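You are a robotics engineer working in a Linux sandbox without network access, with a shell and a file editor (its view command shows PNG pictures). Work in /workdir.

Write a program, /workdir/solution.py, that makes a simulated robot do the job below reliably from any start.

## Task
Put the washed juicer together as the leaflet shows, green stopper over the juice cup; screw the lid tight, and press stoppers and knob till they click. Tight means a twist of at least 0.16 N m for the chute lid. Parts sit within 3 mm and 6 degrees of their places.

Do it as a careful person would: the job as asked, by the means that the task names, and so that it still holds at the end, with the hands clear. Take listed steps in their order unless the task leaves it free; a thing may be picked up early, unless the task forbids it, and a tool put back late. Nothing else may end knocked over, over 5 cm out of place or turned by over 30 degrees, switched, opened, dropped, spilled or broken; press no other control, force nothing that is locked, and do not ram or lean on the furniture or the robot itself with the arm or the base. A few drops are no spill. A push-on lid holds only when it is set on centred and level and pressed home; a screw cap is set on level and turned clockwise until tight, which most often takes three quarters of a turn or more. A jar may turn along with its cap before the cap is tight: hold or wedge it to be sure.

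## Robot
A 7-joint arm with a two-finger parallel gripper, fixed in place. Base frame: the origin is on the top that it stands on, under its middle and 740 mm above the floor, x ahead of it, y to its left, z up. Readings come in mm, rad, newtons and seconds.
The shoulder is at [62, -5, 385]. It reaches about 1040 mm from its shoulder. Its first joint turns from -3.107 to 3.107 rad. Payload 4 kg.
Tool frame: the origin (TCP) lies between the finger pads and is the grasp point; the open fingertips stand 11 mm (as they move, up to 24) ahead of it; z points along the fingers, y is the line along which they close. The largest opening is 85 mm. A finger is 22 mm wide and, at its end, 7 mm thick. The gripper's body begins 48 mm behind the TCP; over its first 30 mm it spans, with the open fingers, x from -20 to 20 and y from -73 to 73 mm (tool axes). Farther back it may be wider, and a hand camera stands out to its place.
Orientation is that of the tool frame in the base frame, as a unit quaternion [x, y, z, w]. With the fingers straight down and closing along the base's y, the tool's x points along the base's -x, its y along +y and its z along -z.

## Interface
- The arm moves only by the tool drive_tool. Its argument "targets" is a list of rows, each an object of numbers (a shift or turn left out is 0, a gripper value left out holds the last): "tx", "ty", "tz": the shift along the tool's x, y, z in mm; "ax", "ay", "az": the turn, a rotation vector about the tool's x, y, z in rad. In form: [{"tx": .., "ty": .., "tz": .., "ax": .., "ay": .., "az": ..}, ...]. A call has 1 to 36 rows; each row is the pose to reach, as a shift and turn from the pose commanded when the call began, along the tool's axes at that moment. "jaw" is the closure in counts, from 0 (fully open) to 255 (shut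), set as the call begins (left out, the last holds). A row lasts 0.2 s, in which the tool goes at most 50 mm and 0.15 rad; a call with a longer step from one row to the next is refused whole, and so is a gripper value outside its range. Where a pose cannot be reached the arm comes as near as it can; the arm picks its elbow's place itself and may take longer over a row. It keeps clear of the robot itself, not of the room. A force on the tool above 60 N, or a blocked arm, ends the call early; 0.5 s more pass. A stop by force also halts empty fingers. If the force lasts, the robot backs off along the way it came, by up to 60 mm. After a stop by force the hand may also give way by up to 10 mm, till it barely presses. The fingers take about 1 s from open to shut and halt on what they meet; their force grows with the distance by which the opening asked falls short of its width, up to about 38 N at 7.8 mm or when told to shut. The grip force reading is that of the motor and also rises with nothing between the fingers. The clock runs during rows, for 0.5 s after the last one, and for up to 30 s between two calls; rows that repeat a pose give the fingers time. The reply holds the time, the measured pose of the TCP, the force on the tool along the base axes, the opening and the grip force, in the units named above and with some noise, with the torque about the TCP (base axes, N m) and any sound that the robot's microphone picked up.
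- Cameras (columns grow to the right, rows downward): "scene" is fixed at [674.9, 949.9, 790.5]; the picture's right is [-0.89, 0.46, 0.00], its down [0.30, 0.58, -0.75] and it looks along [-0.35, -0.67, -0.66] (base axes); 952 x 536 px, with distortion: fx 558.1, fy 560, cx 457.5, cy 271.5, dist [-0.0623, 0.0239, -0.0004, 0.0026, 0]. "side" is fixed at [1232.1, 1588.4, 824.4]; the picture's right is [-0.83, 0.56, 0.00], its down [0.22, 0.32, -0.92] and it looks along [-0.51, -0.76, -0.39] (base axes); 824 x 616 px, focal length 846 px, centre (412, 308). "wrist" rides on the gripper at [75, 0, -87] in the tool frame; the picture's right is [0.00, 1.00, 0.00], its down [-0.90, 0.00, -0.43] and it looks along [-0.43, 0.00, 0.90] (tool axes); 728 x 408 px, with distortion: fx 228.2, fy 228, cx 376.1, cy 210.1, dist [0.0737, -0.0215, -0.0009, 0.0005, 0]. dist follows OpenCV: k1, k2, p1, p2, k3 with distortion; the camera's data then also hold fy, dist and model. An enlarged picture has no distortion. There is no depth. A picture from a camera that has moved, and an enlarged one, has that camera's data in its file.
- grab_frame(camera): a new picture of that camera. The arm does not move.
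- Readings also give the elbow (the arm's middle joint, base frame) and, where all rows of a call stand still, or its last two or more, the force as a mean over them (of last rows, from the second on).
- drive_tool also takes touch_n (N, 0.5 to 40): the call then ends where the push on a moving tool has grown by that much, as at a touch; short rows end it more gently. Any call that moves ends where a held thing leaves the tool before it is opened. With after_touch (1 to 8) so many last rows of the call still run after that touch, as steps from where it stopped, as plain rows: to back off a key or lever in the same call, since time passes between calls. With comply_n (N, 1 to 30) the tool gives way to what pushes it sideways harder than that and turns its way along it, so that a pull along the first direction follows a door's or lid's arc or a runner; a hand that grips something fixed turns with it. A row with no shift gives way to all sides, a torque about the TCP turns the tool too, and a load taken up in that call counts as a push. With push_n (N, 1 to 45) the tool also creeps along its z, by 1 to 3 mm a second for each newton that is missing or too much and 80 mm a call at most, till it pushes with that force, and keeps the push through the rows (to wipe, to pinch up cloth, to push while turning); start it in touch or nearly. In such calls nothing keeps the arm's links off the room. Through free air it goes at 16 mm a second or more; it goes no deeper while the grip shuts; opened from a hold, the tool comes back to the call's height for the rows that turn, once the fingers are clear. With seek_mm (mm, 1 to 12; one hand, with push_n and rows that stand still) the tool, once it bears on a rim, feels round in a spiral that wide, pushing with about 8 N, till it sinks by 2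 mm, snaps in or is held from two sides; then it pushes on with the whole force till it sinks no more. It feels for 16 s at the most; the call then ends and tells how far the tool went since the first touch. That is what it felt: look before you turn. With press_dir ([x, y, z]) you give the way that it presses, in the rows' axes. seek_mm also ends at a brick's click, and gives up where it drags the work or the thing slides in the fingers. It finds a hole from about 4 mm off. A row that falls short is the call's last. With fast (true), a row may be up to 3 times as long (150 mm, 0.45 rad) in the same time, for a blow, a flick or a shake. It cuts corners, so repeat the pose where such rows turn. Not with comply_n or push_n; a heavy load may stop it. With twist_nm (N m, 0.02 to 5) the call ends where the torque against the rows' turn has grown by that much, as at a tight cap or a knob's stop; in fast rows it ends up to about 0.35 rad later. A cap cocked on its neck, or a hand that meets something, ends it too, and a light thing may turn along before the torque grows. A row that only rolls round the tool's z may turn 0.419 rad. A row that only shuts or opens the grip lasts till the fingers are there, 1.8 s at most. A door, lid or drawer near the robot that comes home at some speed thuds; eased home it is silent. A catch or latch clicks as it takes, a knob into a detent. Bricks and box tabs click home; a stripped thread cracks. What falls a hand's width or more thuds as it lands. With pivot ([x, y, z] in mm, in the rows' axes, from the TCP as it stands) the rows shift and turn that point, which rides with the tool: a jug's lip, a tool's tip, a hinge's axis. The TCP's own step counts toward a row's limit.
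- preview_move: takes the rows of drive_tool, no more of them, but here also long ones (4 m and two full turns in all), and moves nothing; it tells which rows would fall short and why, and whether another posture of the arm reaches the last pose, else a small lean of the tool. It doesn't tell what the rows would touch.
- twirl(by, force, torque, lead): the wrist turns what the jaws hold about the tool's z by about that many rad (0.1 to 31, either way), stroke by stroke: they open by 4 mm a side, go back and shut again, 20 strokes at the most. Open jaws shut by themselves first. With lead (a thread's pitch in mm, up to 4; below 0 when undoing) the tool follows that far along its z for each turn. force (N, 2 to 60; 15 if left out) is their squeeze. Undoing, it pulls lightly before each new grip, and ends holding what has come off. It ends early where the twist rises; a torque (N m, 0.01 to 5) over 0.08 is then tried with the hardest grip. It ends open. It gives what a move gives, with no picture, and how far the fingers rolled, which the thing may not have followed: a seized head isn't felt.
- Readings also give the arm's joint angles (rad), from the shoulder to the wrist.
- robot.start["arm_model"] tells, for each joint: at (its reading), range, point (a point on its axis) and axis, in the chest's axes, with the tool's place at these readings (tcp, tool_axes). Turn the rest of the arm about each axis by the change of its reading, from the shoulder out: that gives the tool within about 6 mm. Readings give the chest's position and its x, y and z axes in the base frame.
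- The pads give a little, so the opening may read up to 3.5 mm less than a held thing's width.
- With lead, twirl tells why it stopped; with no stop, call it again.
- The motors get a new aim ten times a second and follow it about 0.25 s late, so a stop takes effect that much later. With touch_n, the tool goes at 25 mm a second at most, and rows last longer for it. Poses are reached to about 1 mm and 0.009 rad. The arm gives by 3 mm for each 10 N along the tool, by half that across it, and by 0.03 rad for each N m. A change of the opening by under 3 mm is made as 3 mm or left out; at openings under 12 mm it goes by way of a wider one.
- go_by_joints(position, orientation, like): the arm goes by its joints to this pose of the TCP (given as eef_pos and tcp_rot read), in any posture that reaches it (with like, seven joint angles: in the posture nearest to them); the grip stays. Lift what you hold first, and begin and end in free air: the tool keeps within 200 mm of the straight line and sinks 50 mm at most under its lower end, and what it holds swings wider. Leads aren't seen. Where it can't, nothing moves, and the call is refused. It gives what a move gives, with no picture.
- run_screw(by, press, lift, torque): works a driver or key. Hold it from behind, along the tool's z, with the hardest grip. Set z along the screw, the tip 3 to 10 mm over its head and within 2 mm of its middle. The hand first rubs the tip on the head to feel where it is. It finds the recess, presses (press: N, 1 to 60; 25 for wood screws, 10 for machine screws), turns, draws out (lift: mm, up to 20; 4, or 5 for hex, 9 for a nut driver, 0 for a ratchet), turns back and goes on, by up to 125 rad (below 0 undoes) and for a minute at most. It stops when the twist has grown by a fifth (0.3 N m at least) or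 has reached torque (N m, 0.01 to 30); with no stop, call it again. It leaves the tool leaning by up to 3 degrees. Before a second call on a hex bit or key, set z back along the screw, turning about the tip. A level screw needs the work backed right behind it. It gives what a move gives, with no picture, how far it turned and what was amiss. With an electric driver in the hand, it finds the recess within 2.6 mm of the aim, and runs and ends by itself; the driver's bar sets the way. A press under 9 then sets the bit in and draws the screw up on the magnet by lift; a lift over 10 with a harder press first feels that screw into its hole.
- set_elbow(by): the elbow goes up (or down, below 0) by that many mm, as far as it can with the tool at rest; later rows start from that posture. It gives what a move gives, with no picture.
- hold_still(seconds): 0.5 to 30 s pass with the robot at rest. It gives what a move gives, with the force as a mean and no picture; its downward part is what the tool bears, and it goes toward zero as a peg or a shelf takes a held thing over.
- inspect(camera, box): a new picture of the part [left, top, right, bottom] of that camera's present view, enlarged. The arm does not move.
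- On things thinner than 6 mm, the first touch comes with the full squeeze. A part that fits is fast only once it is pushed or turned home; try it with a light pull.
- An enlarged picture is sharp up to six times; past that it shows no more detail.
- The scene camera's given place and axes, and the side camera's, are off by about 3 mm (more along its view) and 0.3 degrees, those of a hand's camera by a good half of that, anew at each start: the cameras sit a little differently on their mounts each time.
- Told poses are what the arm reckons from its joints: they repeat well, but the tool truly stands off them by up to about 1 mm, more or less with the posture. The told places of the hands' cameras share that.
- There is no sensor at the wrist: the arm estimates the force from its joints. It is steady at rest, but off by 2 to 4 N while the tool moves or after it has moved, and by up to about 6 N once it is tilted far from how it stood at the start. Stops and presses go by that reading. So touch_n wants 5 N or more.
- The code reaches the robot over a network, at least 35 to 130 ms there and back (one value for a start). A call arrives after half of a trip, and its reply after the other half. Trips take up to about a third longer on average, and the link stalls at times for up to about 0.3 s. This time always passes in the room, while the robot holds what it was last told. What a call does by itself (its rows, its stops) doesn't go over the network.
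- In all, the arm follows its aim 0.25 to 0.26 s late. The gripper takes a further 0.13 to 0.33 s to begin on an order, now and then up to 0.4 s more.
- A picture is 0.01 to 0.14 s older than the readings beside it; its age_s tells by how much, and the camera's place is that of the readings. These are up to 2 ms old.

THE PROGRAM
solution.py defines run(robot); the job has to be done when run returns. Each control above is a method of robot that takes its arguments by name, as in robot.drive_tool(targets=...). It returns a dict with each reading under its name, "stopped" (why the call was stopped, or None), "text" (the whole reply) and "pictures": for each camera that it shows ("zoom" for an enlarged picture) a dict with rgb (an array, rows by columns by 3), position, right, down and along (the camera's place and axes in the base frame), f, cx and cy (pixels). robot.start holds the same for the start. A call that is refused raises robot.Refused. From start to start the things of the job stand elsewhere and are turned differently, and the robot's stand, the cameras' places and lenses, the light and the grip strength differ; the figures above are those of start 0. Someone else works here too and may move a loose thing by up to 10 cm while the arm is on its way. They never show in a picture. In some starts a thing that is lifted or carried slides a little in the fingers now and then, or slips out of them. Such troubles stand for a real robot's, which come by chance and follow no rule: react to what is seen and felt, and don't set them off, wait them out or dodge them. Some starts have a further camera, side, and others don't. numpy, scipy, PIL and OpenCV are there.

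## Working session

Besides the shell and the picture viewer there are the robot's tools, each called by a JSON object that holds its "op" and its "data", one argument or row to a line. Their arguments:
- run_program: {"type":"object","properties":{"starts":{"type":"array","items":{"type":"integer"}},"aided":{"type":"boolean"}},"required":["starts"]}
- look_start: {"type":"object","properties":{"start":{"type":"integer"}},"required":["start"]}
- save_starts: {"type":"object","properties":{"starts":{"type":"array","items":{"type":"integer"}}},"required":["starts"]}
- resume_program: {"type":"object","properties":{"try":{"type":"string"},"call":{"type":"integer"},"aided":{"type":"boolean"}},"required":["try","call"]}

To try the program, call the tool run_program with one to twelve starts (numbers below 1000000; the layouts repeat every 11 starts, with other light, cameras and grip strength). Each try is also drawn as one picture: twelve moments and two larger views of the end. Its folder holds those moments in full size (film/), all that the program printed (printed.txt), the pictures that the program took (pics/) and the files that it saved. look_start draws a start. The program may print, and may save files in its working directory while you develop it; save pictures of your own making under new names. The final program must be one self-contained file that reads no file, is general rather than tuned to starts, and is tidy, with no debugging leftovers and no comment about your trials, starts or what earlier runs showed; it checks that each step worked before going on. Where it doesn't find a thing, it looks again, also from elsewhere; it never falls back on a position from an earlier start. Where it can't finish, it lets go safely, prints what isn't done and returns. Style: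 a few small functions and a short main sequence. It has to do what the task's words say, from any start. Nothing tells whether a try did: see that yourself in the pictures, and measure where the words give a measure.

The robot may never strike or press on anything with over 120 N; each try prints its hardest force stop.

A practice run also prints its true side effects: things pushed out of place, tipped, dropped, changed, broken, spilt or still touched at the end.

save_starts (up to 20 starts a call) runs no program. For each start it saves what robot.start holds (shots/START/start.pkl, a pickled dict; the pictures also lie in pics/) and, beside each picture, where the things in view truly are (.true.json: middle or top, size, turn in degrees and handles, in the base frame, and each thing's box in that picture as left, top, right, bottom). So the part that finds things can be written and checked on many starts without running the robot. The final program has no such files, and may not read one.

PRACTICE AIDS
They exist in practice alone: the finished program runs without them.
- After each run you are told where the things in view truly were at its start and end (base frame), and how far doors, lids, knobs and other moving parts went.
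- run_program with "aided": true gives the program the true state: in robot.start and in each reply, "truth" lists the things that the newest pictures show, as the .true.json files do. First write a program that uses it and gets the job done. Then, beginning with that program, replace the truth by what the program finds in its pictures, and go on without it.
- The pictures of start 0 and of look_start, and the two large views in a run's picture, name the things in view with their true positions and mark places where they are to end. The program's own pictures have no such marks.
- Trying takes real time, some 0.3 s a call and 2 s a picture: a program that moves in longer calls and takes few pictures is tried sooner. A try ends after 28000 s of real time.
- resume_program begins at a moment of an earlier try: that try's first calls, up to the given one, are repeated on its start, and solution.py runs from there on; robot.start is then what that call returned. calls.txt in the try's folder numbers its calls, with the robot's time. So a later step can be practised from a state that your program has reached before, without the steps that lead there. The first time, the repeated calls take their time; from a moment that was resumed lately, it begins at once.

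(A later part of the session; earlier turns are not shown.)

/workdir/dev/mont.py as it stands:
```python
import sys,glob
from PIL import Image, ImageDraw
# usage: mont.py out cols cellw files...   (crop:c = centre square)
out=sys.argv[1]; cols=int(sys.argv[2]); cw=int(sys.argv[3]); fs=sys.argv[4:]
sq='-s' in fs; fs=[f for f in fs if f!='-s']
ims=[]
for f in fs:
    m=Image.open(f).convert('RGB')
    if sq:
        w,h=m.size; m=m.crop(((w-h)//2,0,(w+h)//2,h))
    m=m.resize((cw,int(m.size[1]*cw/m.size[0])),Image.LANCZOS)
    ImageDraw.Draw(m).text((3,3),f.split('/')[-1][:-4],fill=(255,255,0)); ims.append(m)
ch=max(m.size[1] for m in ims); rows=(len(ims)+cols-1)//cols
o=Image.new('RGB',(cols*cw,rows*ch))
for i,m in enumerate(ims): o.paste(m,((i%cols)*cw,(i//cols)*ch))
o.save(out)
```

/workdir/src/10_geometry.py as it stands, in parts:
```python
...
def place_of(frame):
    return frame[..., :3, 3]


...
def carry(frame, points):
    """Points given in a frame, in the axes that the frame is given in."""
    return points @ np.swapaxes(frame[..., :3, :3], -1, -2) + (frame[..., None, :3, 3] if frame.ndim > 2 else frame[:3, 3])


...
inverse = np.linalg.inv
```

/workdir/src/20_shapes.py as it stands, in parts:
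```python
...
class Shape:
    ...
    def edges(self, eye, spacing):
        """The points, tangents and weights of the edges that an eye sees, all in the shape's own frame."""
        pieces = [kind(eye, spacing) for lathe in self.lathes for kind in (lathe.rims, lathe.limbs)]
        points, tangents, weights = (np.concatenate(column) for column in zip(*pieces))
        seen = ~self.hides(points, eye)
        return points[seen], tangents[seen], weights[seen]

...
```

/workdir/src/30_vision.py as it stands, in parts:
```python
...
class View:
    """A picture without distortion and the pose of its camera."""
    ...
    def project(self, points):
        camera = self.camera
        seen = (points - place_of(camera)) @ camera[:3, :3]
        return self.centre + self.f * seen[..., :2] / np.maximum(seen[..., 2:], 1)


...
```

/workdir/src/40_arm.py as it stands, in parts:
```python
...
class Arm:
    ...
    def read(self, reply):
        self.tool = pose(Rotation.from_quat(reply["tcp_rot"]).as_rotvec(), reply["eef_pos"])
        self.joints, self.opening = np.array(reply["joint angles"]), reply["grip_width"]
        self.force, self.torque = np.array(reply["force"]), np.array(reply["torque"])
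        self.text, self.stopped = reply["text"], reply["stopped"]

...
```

View /workdir/pics/m.png

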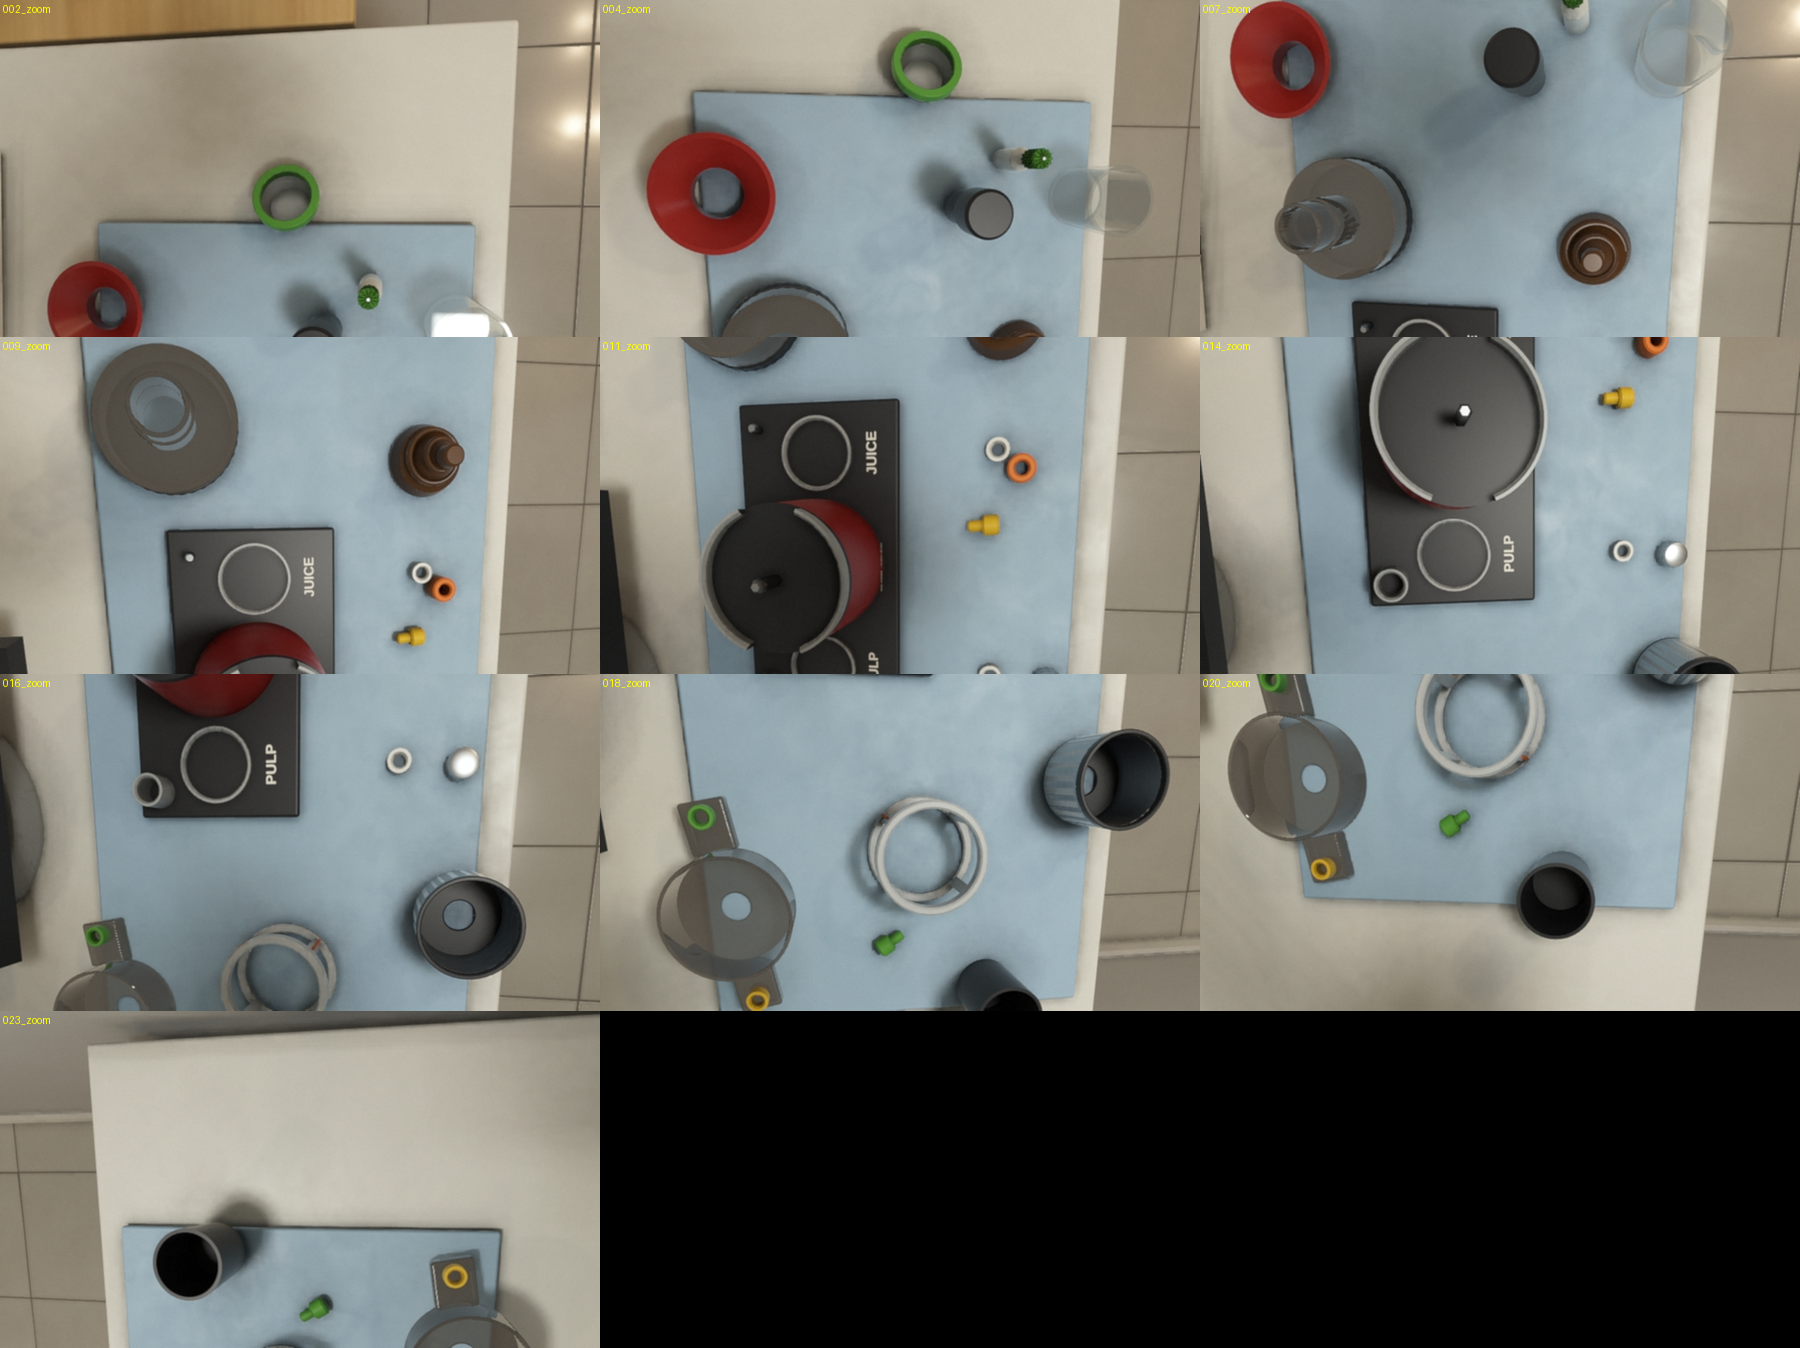

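View /workdir/pics/m2.png

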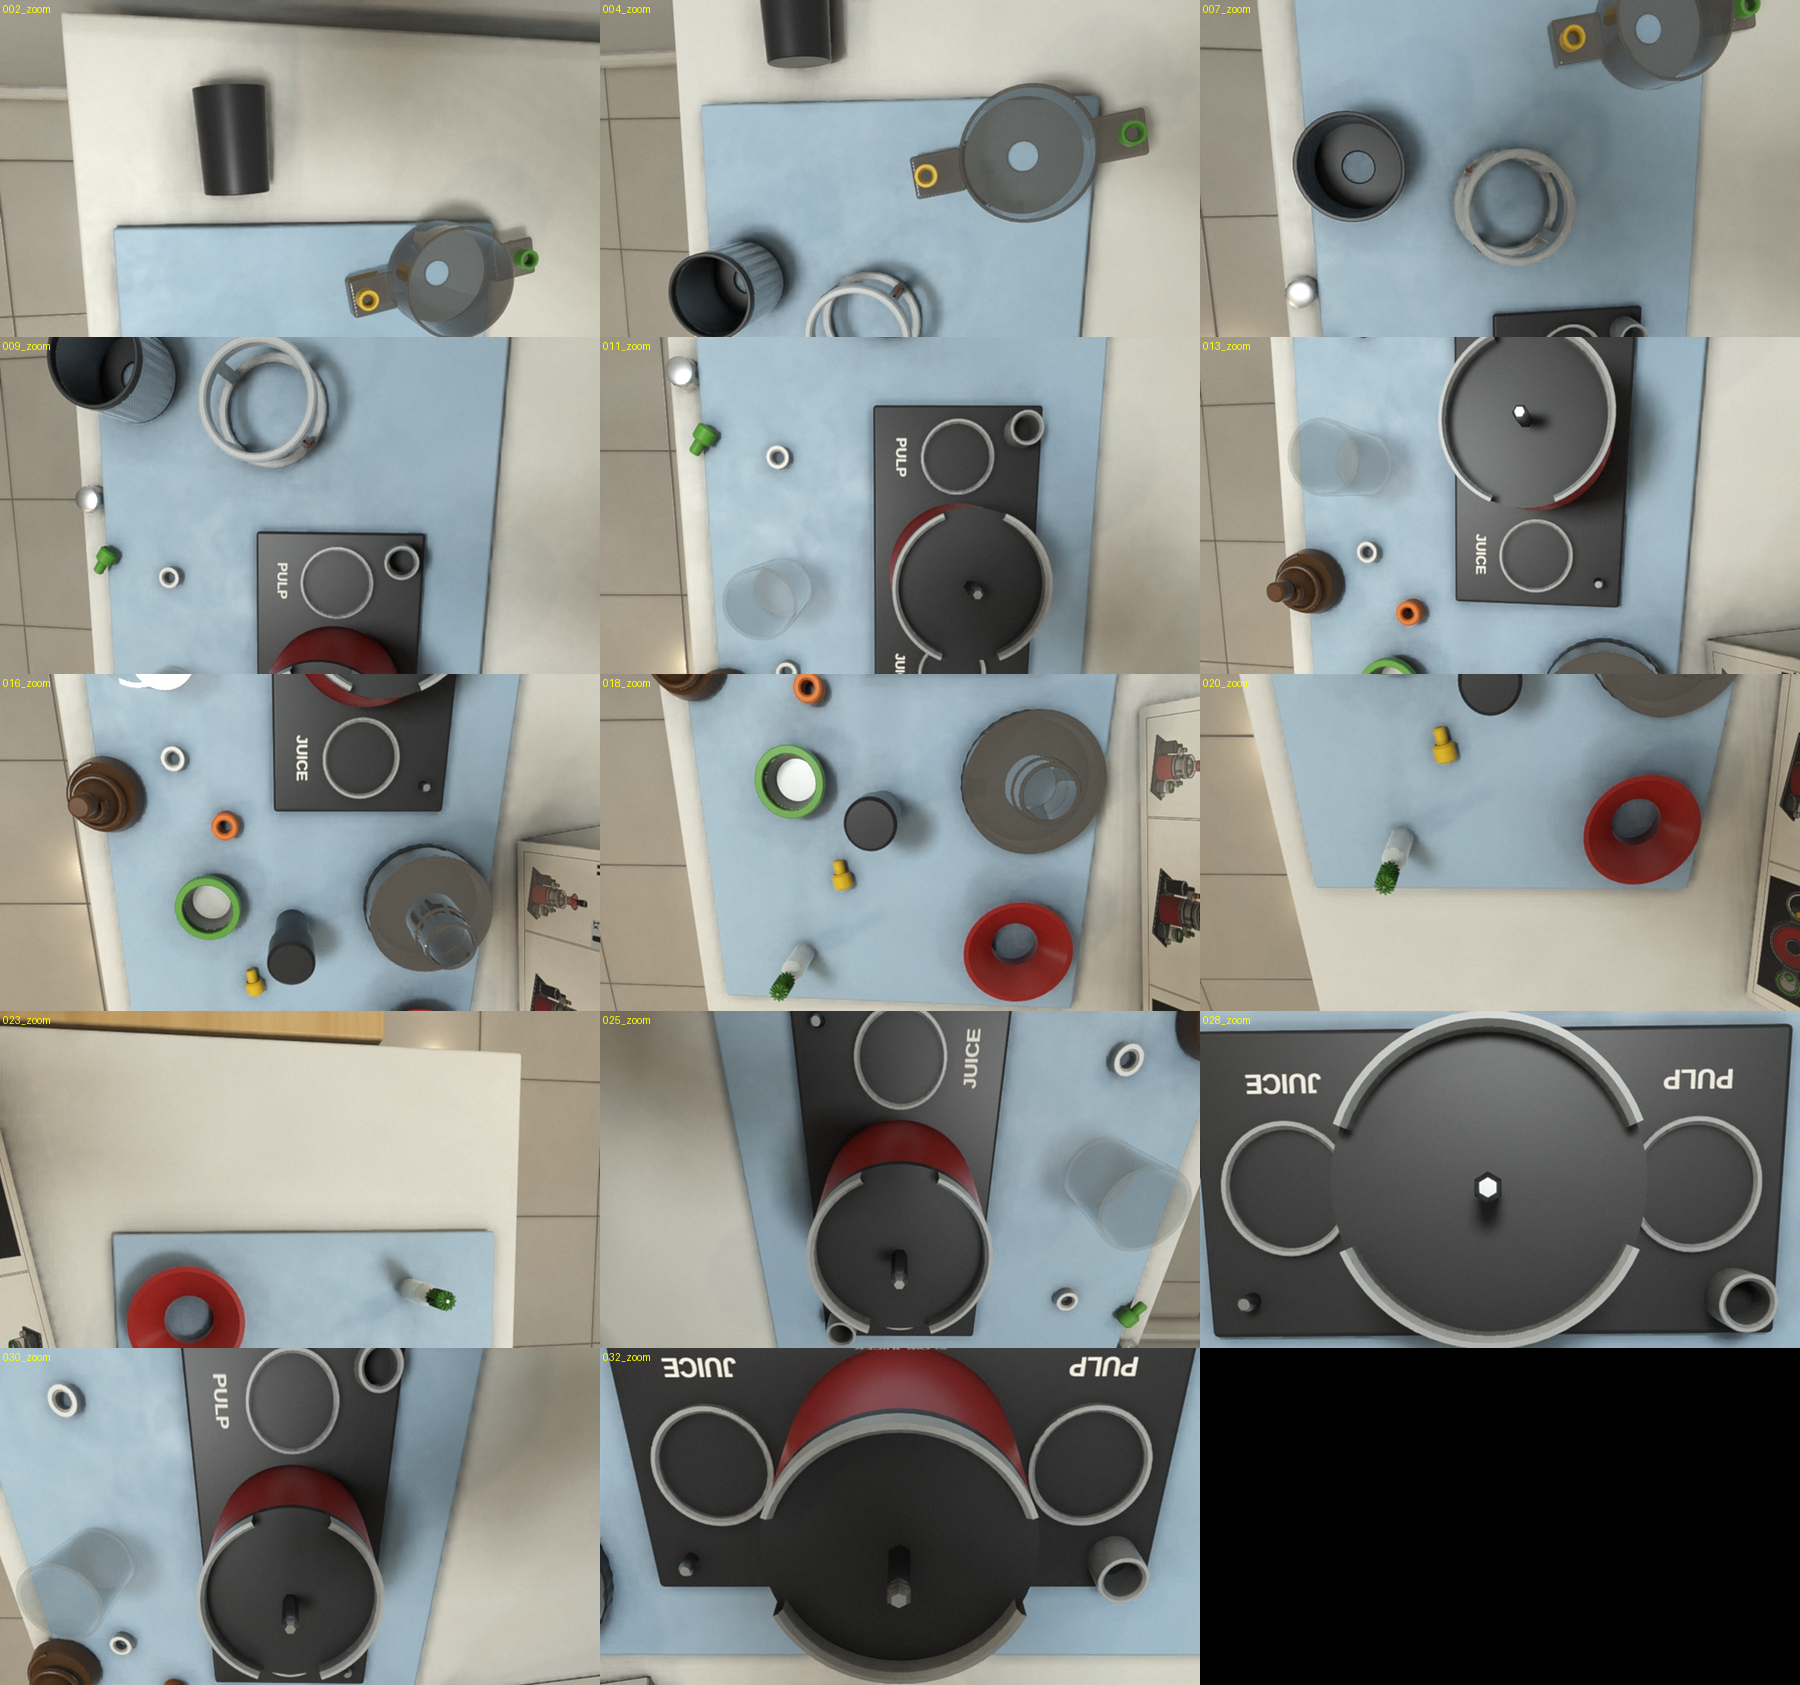

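```bash
cd /workdir && cat > dev/data.py <<'EOF'
import sys,glob,json,pickle,re,numpy as np,cv2,importlib,os,types
from PIL import Image
np.set_printoptions(suppress=True,precision=2,linewidth=200)
def load():
    m=types.ModuleType('S'); sys.modules['S']=m
    src=''.join(open(f).read() for f in sorted(glob.glob('/workdir/src/*.py')))
    open('/workdir/tmp/S_%d.py'%os.getuid(),'w').write(src)
    exec(compile(src,'/workdir/tmp/S_%d.py'%os.getuid(),'exec'),m.__dict__); return m
S=load()
KEY={'clear juice cup':'juice cup','black pulp cup':'pulp cup','green froth sieve':'sieve','juicer drum':'drum','orange shaft seal':'seal','grey wiper frame':'wiper','mesh strainer':'strainer','brown auger':'auger','red hopper':'hopper','black pusher':'pusher','mesh brush':'brush','green juice stopper':'green stopper','yellow pulp stopper':'yellow stopper','chute lid':'lid','speed knob':'knob','juicer motor base':'base'}
def truth(n):
    out={}
    for f in glob.glob(f'/workdir/shots/{n%11}/pics/*.true.json'):
        for t in json.load(open(f))['things']:
            if t['name'] in KEY: out[KEY[t['name']]]=t
    return out
class Eye:
    def __init__(s): s.camera_error=np.eye(4); s.opening=85.; s.gains=np.ones(3)
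def pic(f):
    p=json.load(open(f[:-4]+'.json')); p['rgb']=np.array(Image.open(f).convert('RGB')); return p
def views(run,eye=None,pat='*_zoom.png'):
    eye=eye or Eye()
    return [S.View(pic(f),eye) for f in sorted(glob.glob(f'{run}/pics/{pat}'))]
def survey(n):
    return views(f'/workdir/runs/007_start{n+11}')
def draw(v,things,scale=2,sp=1.5,img=None):
    im=cv2.resize(v.rgb,None,fx=scale,fy=scale,interpolation=cv2.INTER_CUBIC) if img is None else img
    for t in things:
        p,_,w=t.shape.edges(S.carry(S.inverse(t.frame),S.place_of(v.camera)),sp)
        for (x,y),k in zip((v.project(S.carry(t.frame,p))+.5)*scale-.5,w):
            if abs(x)<5000 and abs(y)<5000: cv2.circle(im,(int(round(x*16)),int(round(y*16))),10,(255,0,255) if k>.5 else (0,255,255),-1,cv2.LINE_AA,4)
    return im
def crop(v,t,size=360,things=None,sp=3):
    c=v.project(t.middle); r=max(np.abs(v.project(S.carry(t.frame,t.shape.corners))-c).max()*1.15,10)
    k=size/2/r; M=np.array([[k,0,size/2-k*c[0]],[0,k,size/2-k*c[1]]])
    im=cv2.warpAffine(v.rgb,M,(size,size),flags=cv2.INTER_CUBIC)
    for u in things if things is not None else [t]:
        p,_,w=u.shape.edges(S.carry(S.inverse(u.frame),S.place_of(v.camera)),u.shape.size/16)
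        for (x,y),q in zip(v.project(S.carry(u.frame,p))*k+M[:,2],w):
            if abs(x)<5000 and abs(y)<5000: cv2.circle(im,(int(round(x*16)),int(round(y*16))),12,(255,0,255) if q>.5 else (0,255,255),-1,cv2.LINE_AA,4)
    return im
def sheet(ims,cols,out,labels=None):
    h,w=max(i.shape[0] for i in ims),max(i.shape[1] for i in ims); o=np.zeros((h*((len(ims)+cols-1)//cols),w*cols,3),'u1')
    for i,m in enumerate(ims):
        y,x=i//cols*h,i%cols*w; o[y:y+m.shape[0],x:x+m.shape[1]]=m
        if labels: cv2.putText(o,str(labels[i]),(x+3,y+14),cv2.FONT_HERSHEY_SIMPLEX,.45,(255,255,0),1,cv2.LINE_AA)
    Image.fromarray(o).save('/workdir/pics/'+out)
EOF
python3 - <<'EOF'
import sys; sys.path.insert(0,'/workdir/dev')
from data import *
for n in range(11):
    t=truth(n); vs=survey(n)
    out=[]
    for v in vs:
        r,g,b=np.moveaxis(v.rgb.astype(float)+1,-1,0); m=(b/r>1.15)&(b>100)
        out.append(np.median(v.rgb[m],0).astype(int))
    hp=vs[4].rgb.astype(float)-cv2.GaussianBlur(vs[4].rgb.astype(float),(0,0),2)
    print(n,len(t),'base' in t,*[tuple(map(int,o)) for o in out[:10:2]],out[-1],'noise',np.round(np.median(abs(hp),(0,1))*1.48,2))
EOF
```

```text
0 16 True (152, 166, 178) (150, 164, 175) (152, 167, 179) (136, 152, 166) (151, 169, 186) [131 146 160] noise [2.23 2.2  2.21]
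1 16 True (132, 149, 160) (141, 159, 169) (153, 170, 180) (147, 163, 174) (119, 133, 143) [132 148 157] noise [1.19 1.19 1.19]
2 16 True (139, 156, 162) (140, 157, 163) (148, 166, 173) (137, 156, 164) (146, 166, 174) [144 163 170] noise [1.11 1.1  1.1 ]
3 16 True (113, 130, 139) (124, 142, 151) (126, 144, 155) (114, 132, 143) (109, 128, 139) [113 132 143] noise [1.46 1.45 1.45]
4 15 False (95, 105, 111) (114, 126, 134) (104, 115, 122) (118, 131, 139) (108, 120, 127) [115 128 136] noise [2.71 2.67 2.69]
5 16 True (137, 152, 158) (152, 169, 177) (134, 150, 159) (149, 168, 178) (134, 152, 161) [124 140 150] noise [1.42 1.41 1.41]
6 16 True (118, 131, 145) (110, 123, 136) (119, 132, 148) (117, 131, 147) (115, 130, 147) [120 136 153] noise [1.82 1.79 1.83]
7 16 True (-9223372036854775808, -9223372036854775808, -9223372036854775808) (-9223372036854775808, -9223372036854775808, -9223372036854775808) (-9223372036854775808, -9223372036854775808, -9223372036854775808) (-9223372036854775808, -9223372036854775808, -9223372036854775808) (-9223372036854775808, -9223372036854775808, -9223372036854775808) [ 98 111 114] noise [2.07 2.1  2.11]
8 16 True (172, 198, 211) (133, 153, 163) (162, 185, 197) (161, 183, 194) (153, 175, 184) [147 169 182] noise [1.33 1.33 1.33]
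9 16 True (134, 148, 158) (138, 152, 163) (144, 158, 171) (140, 153, 164) (130, 141, 151) [133 145 156] noise [1.37 1.37 1.36]
10 16 True (136, 159, 177) (151, 178, 199) (148, 173, 193) (142, 171, 194) (142, 170, 191) [120 144 164] noise [1.16 1.16 1.17]
numpy/_core/fromnumeric.py:3860: RuntimeWarning: Mean of empty slice.
  return _methods._mean(a, axis=axis, dtype=dtype,
numpy/_core/_methods.py:136: RuntimeWarning: invalid value encountered in divide
  ret = um.true_divide(
<stdin>:8: RuntimeWarning: invalid value encountered in cast
```

```bash
cd /workdir && python3 dev/mont.py pics/m.png 3 600 $(ls runs/007_start18/pics/*_zoom.png | head -9) $(ls runs/007_start15/pics/*_zoom.png | head -10 | tail -9)
```

```text
(no output)
```

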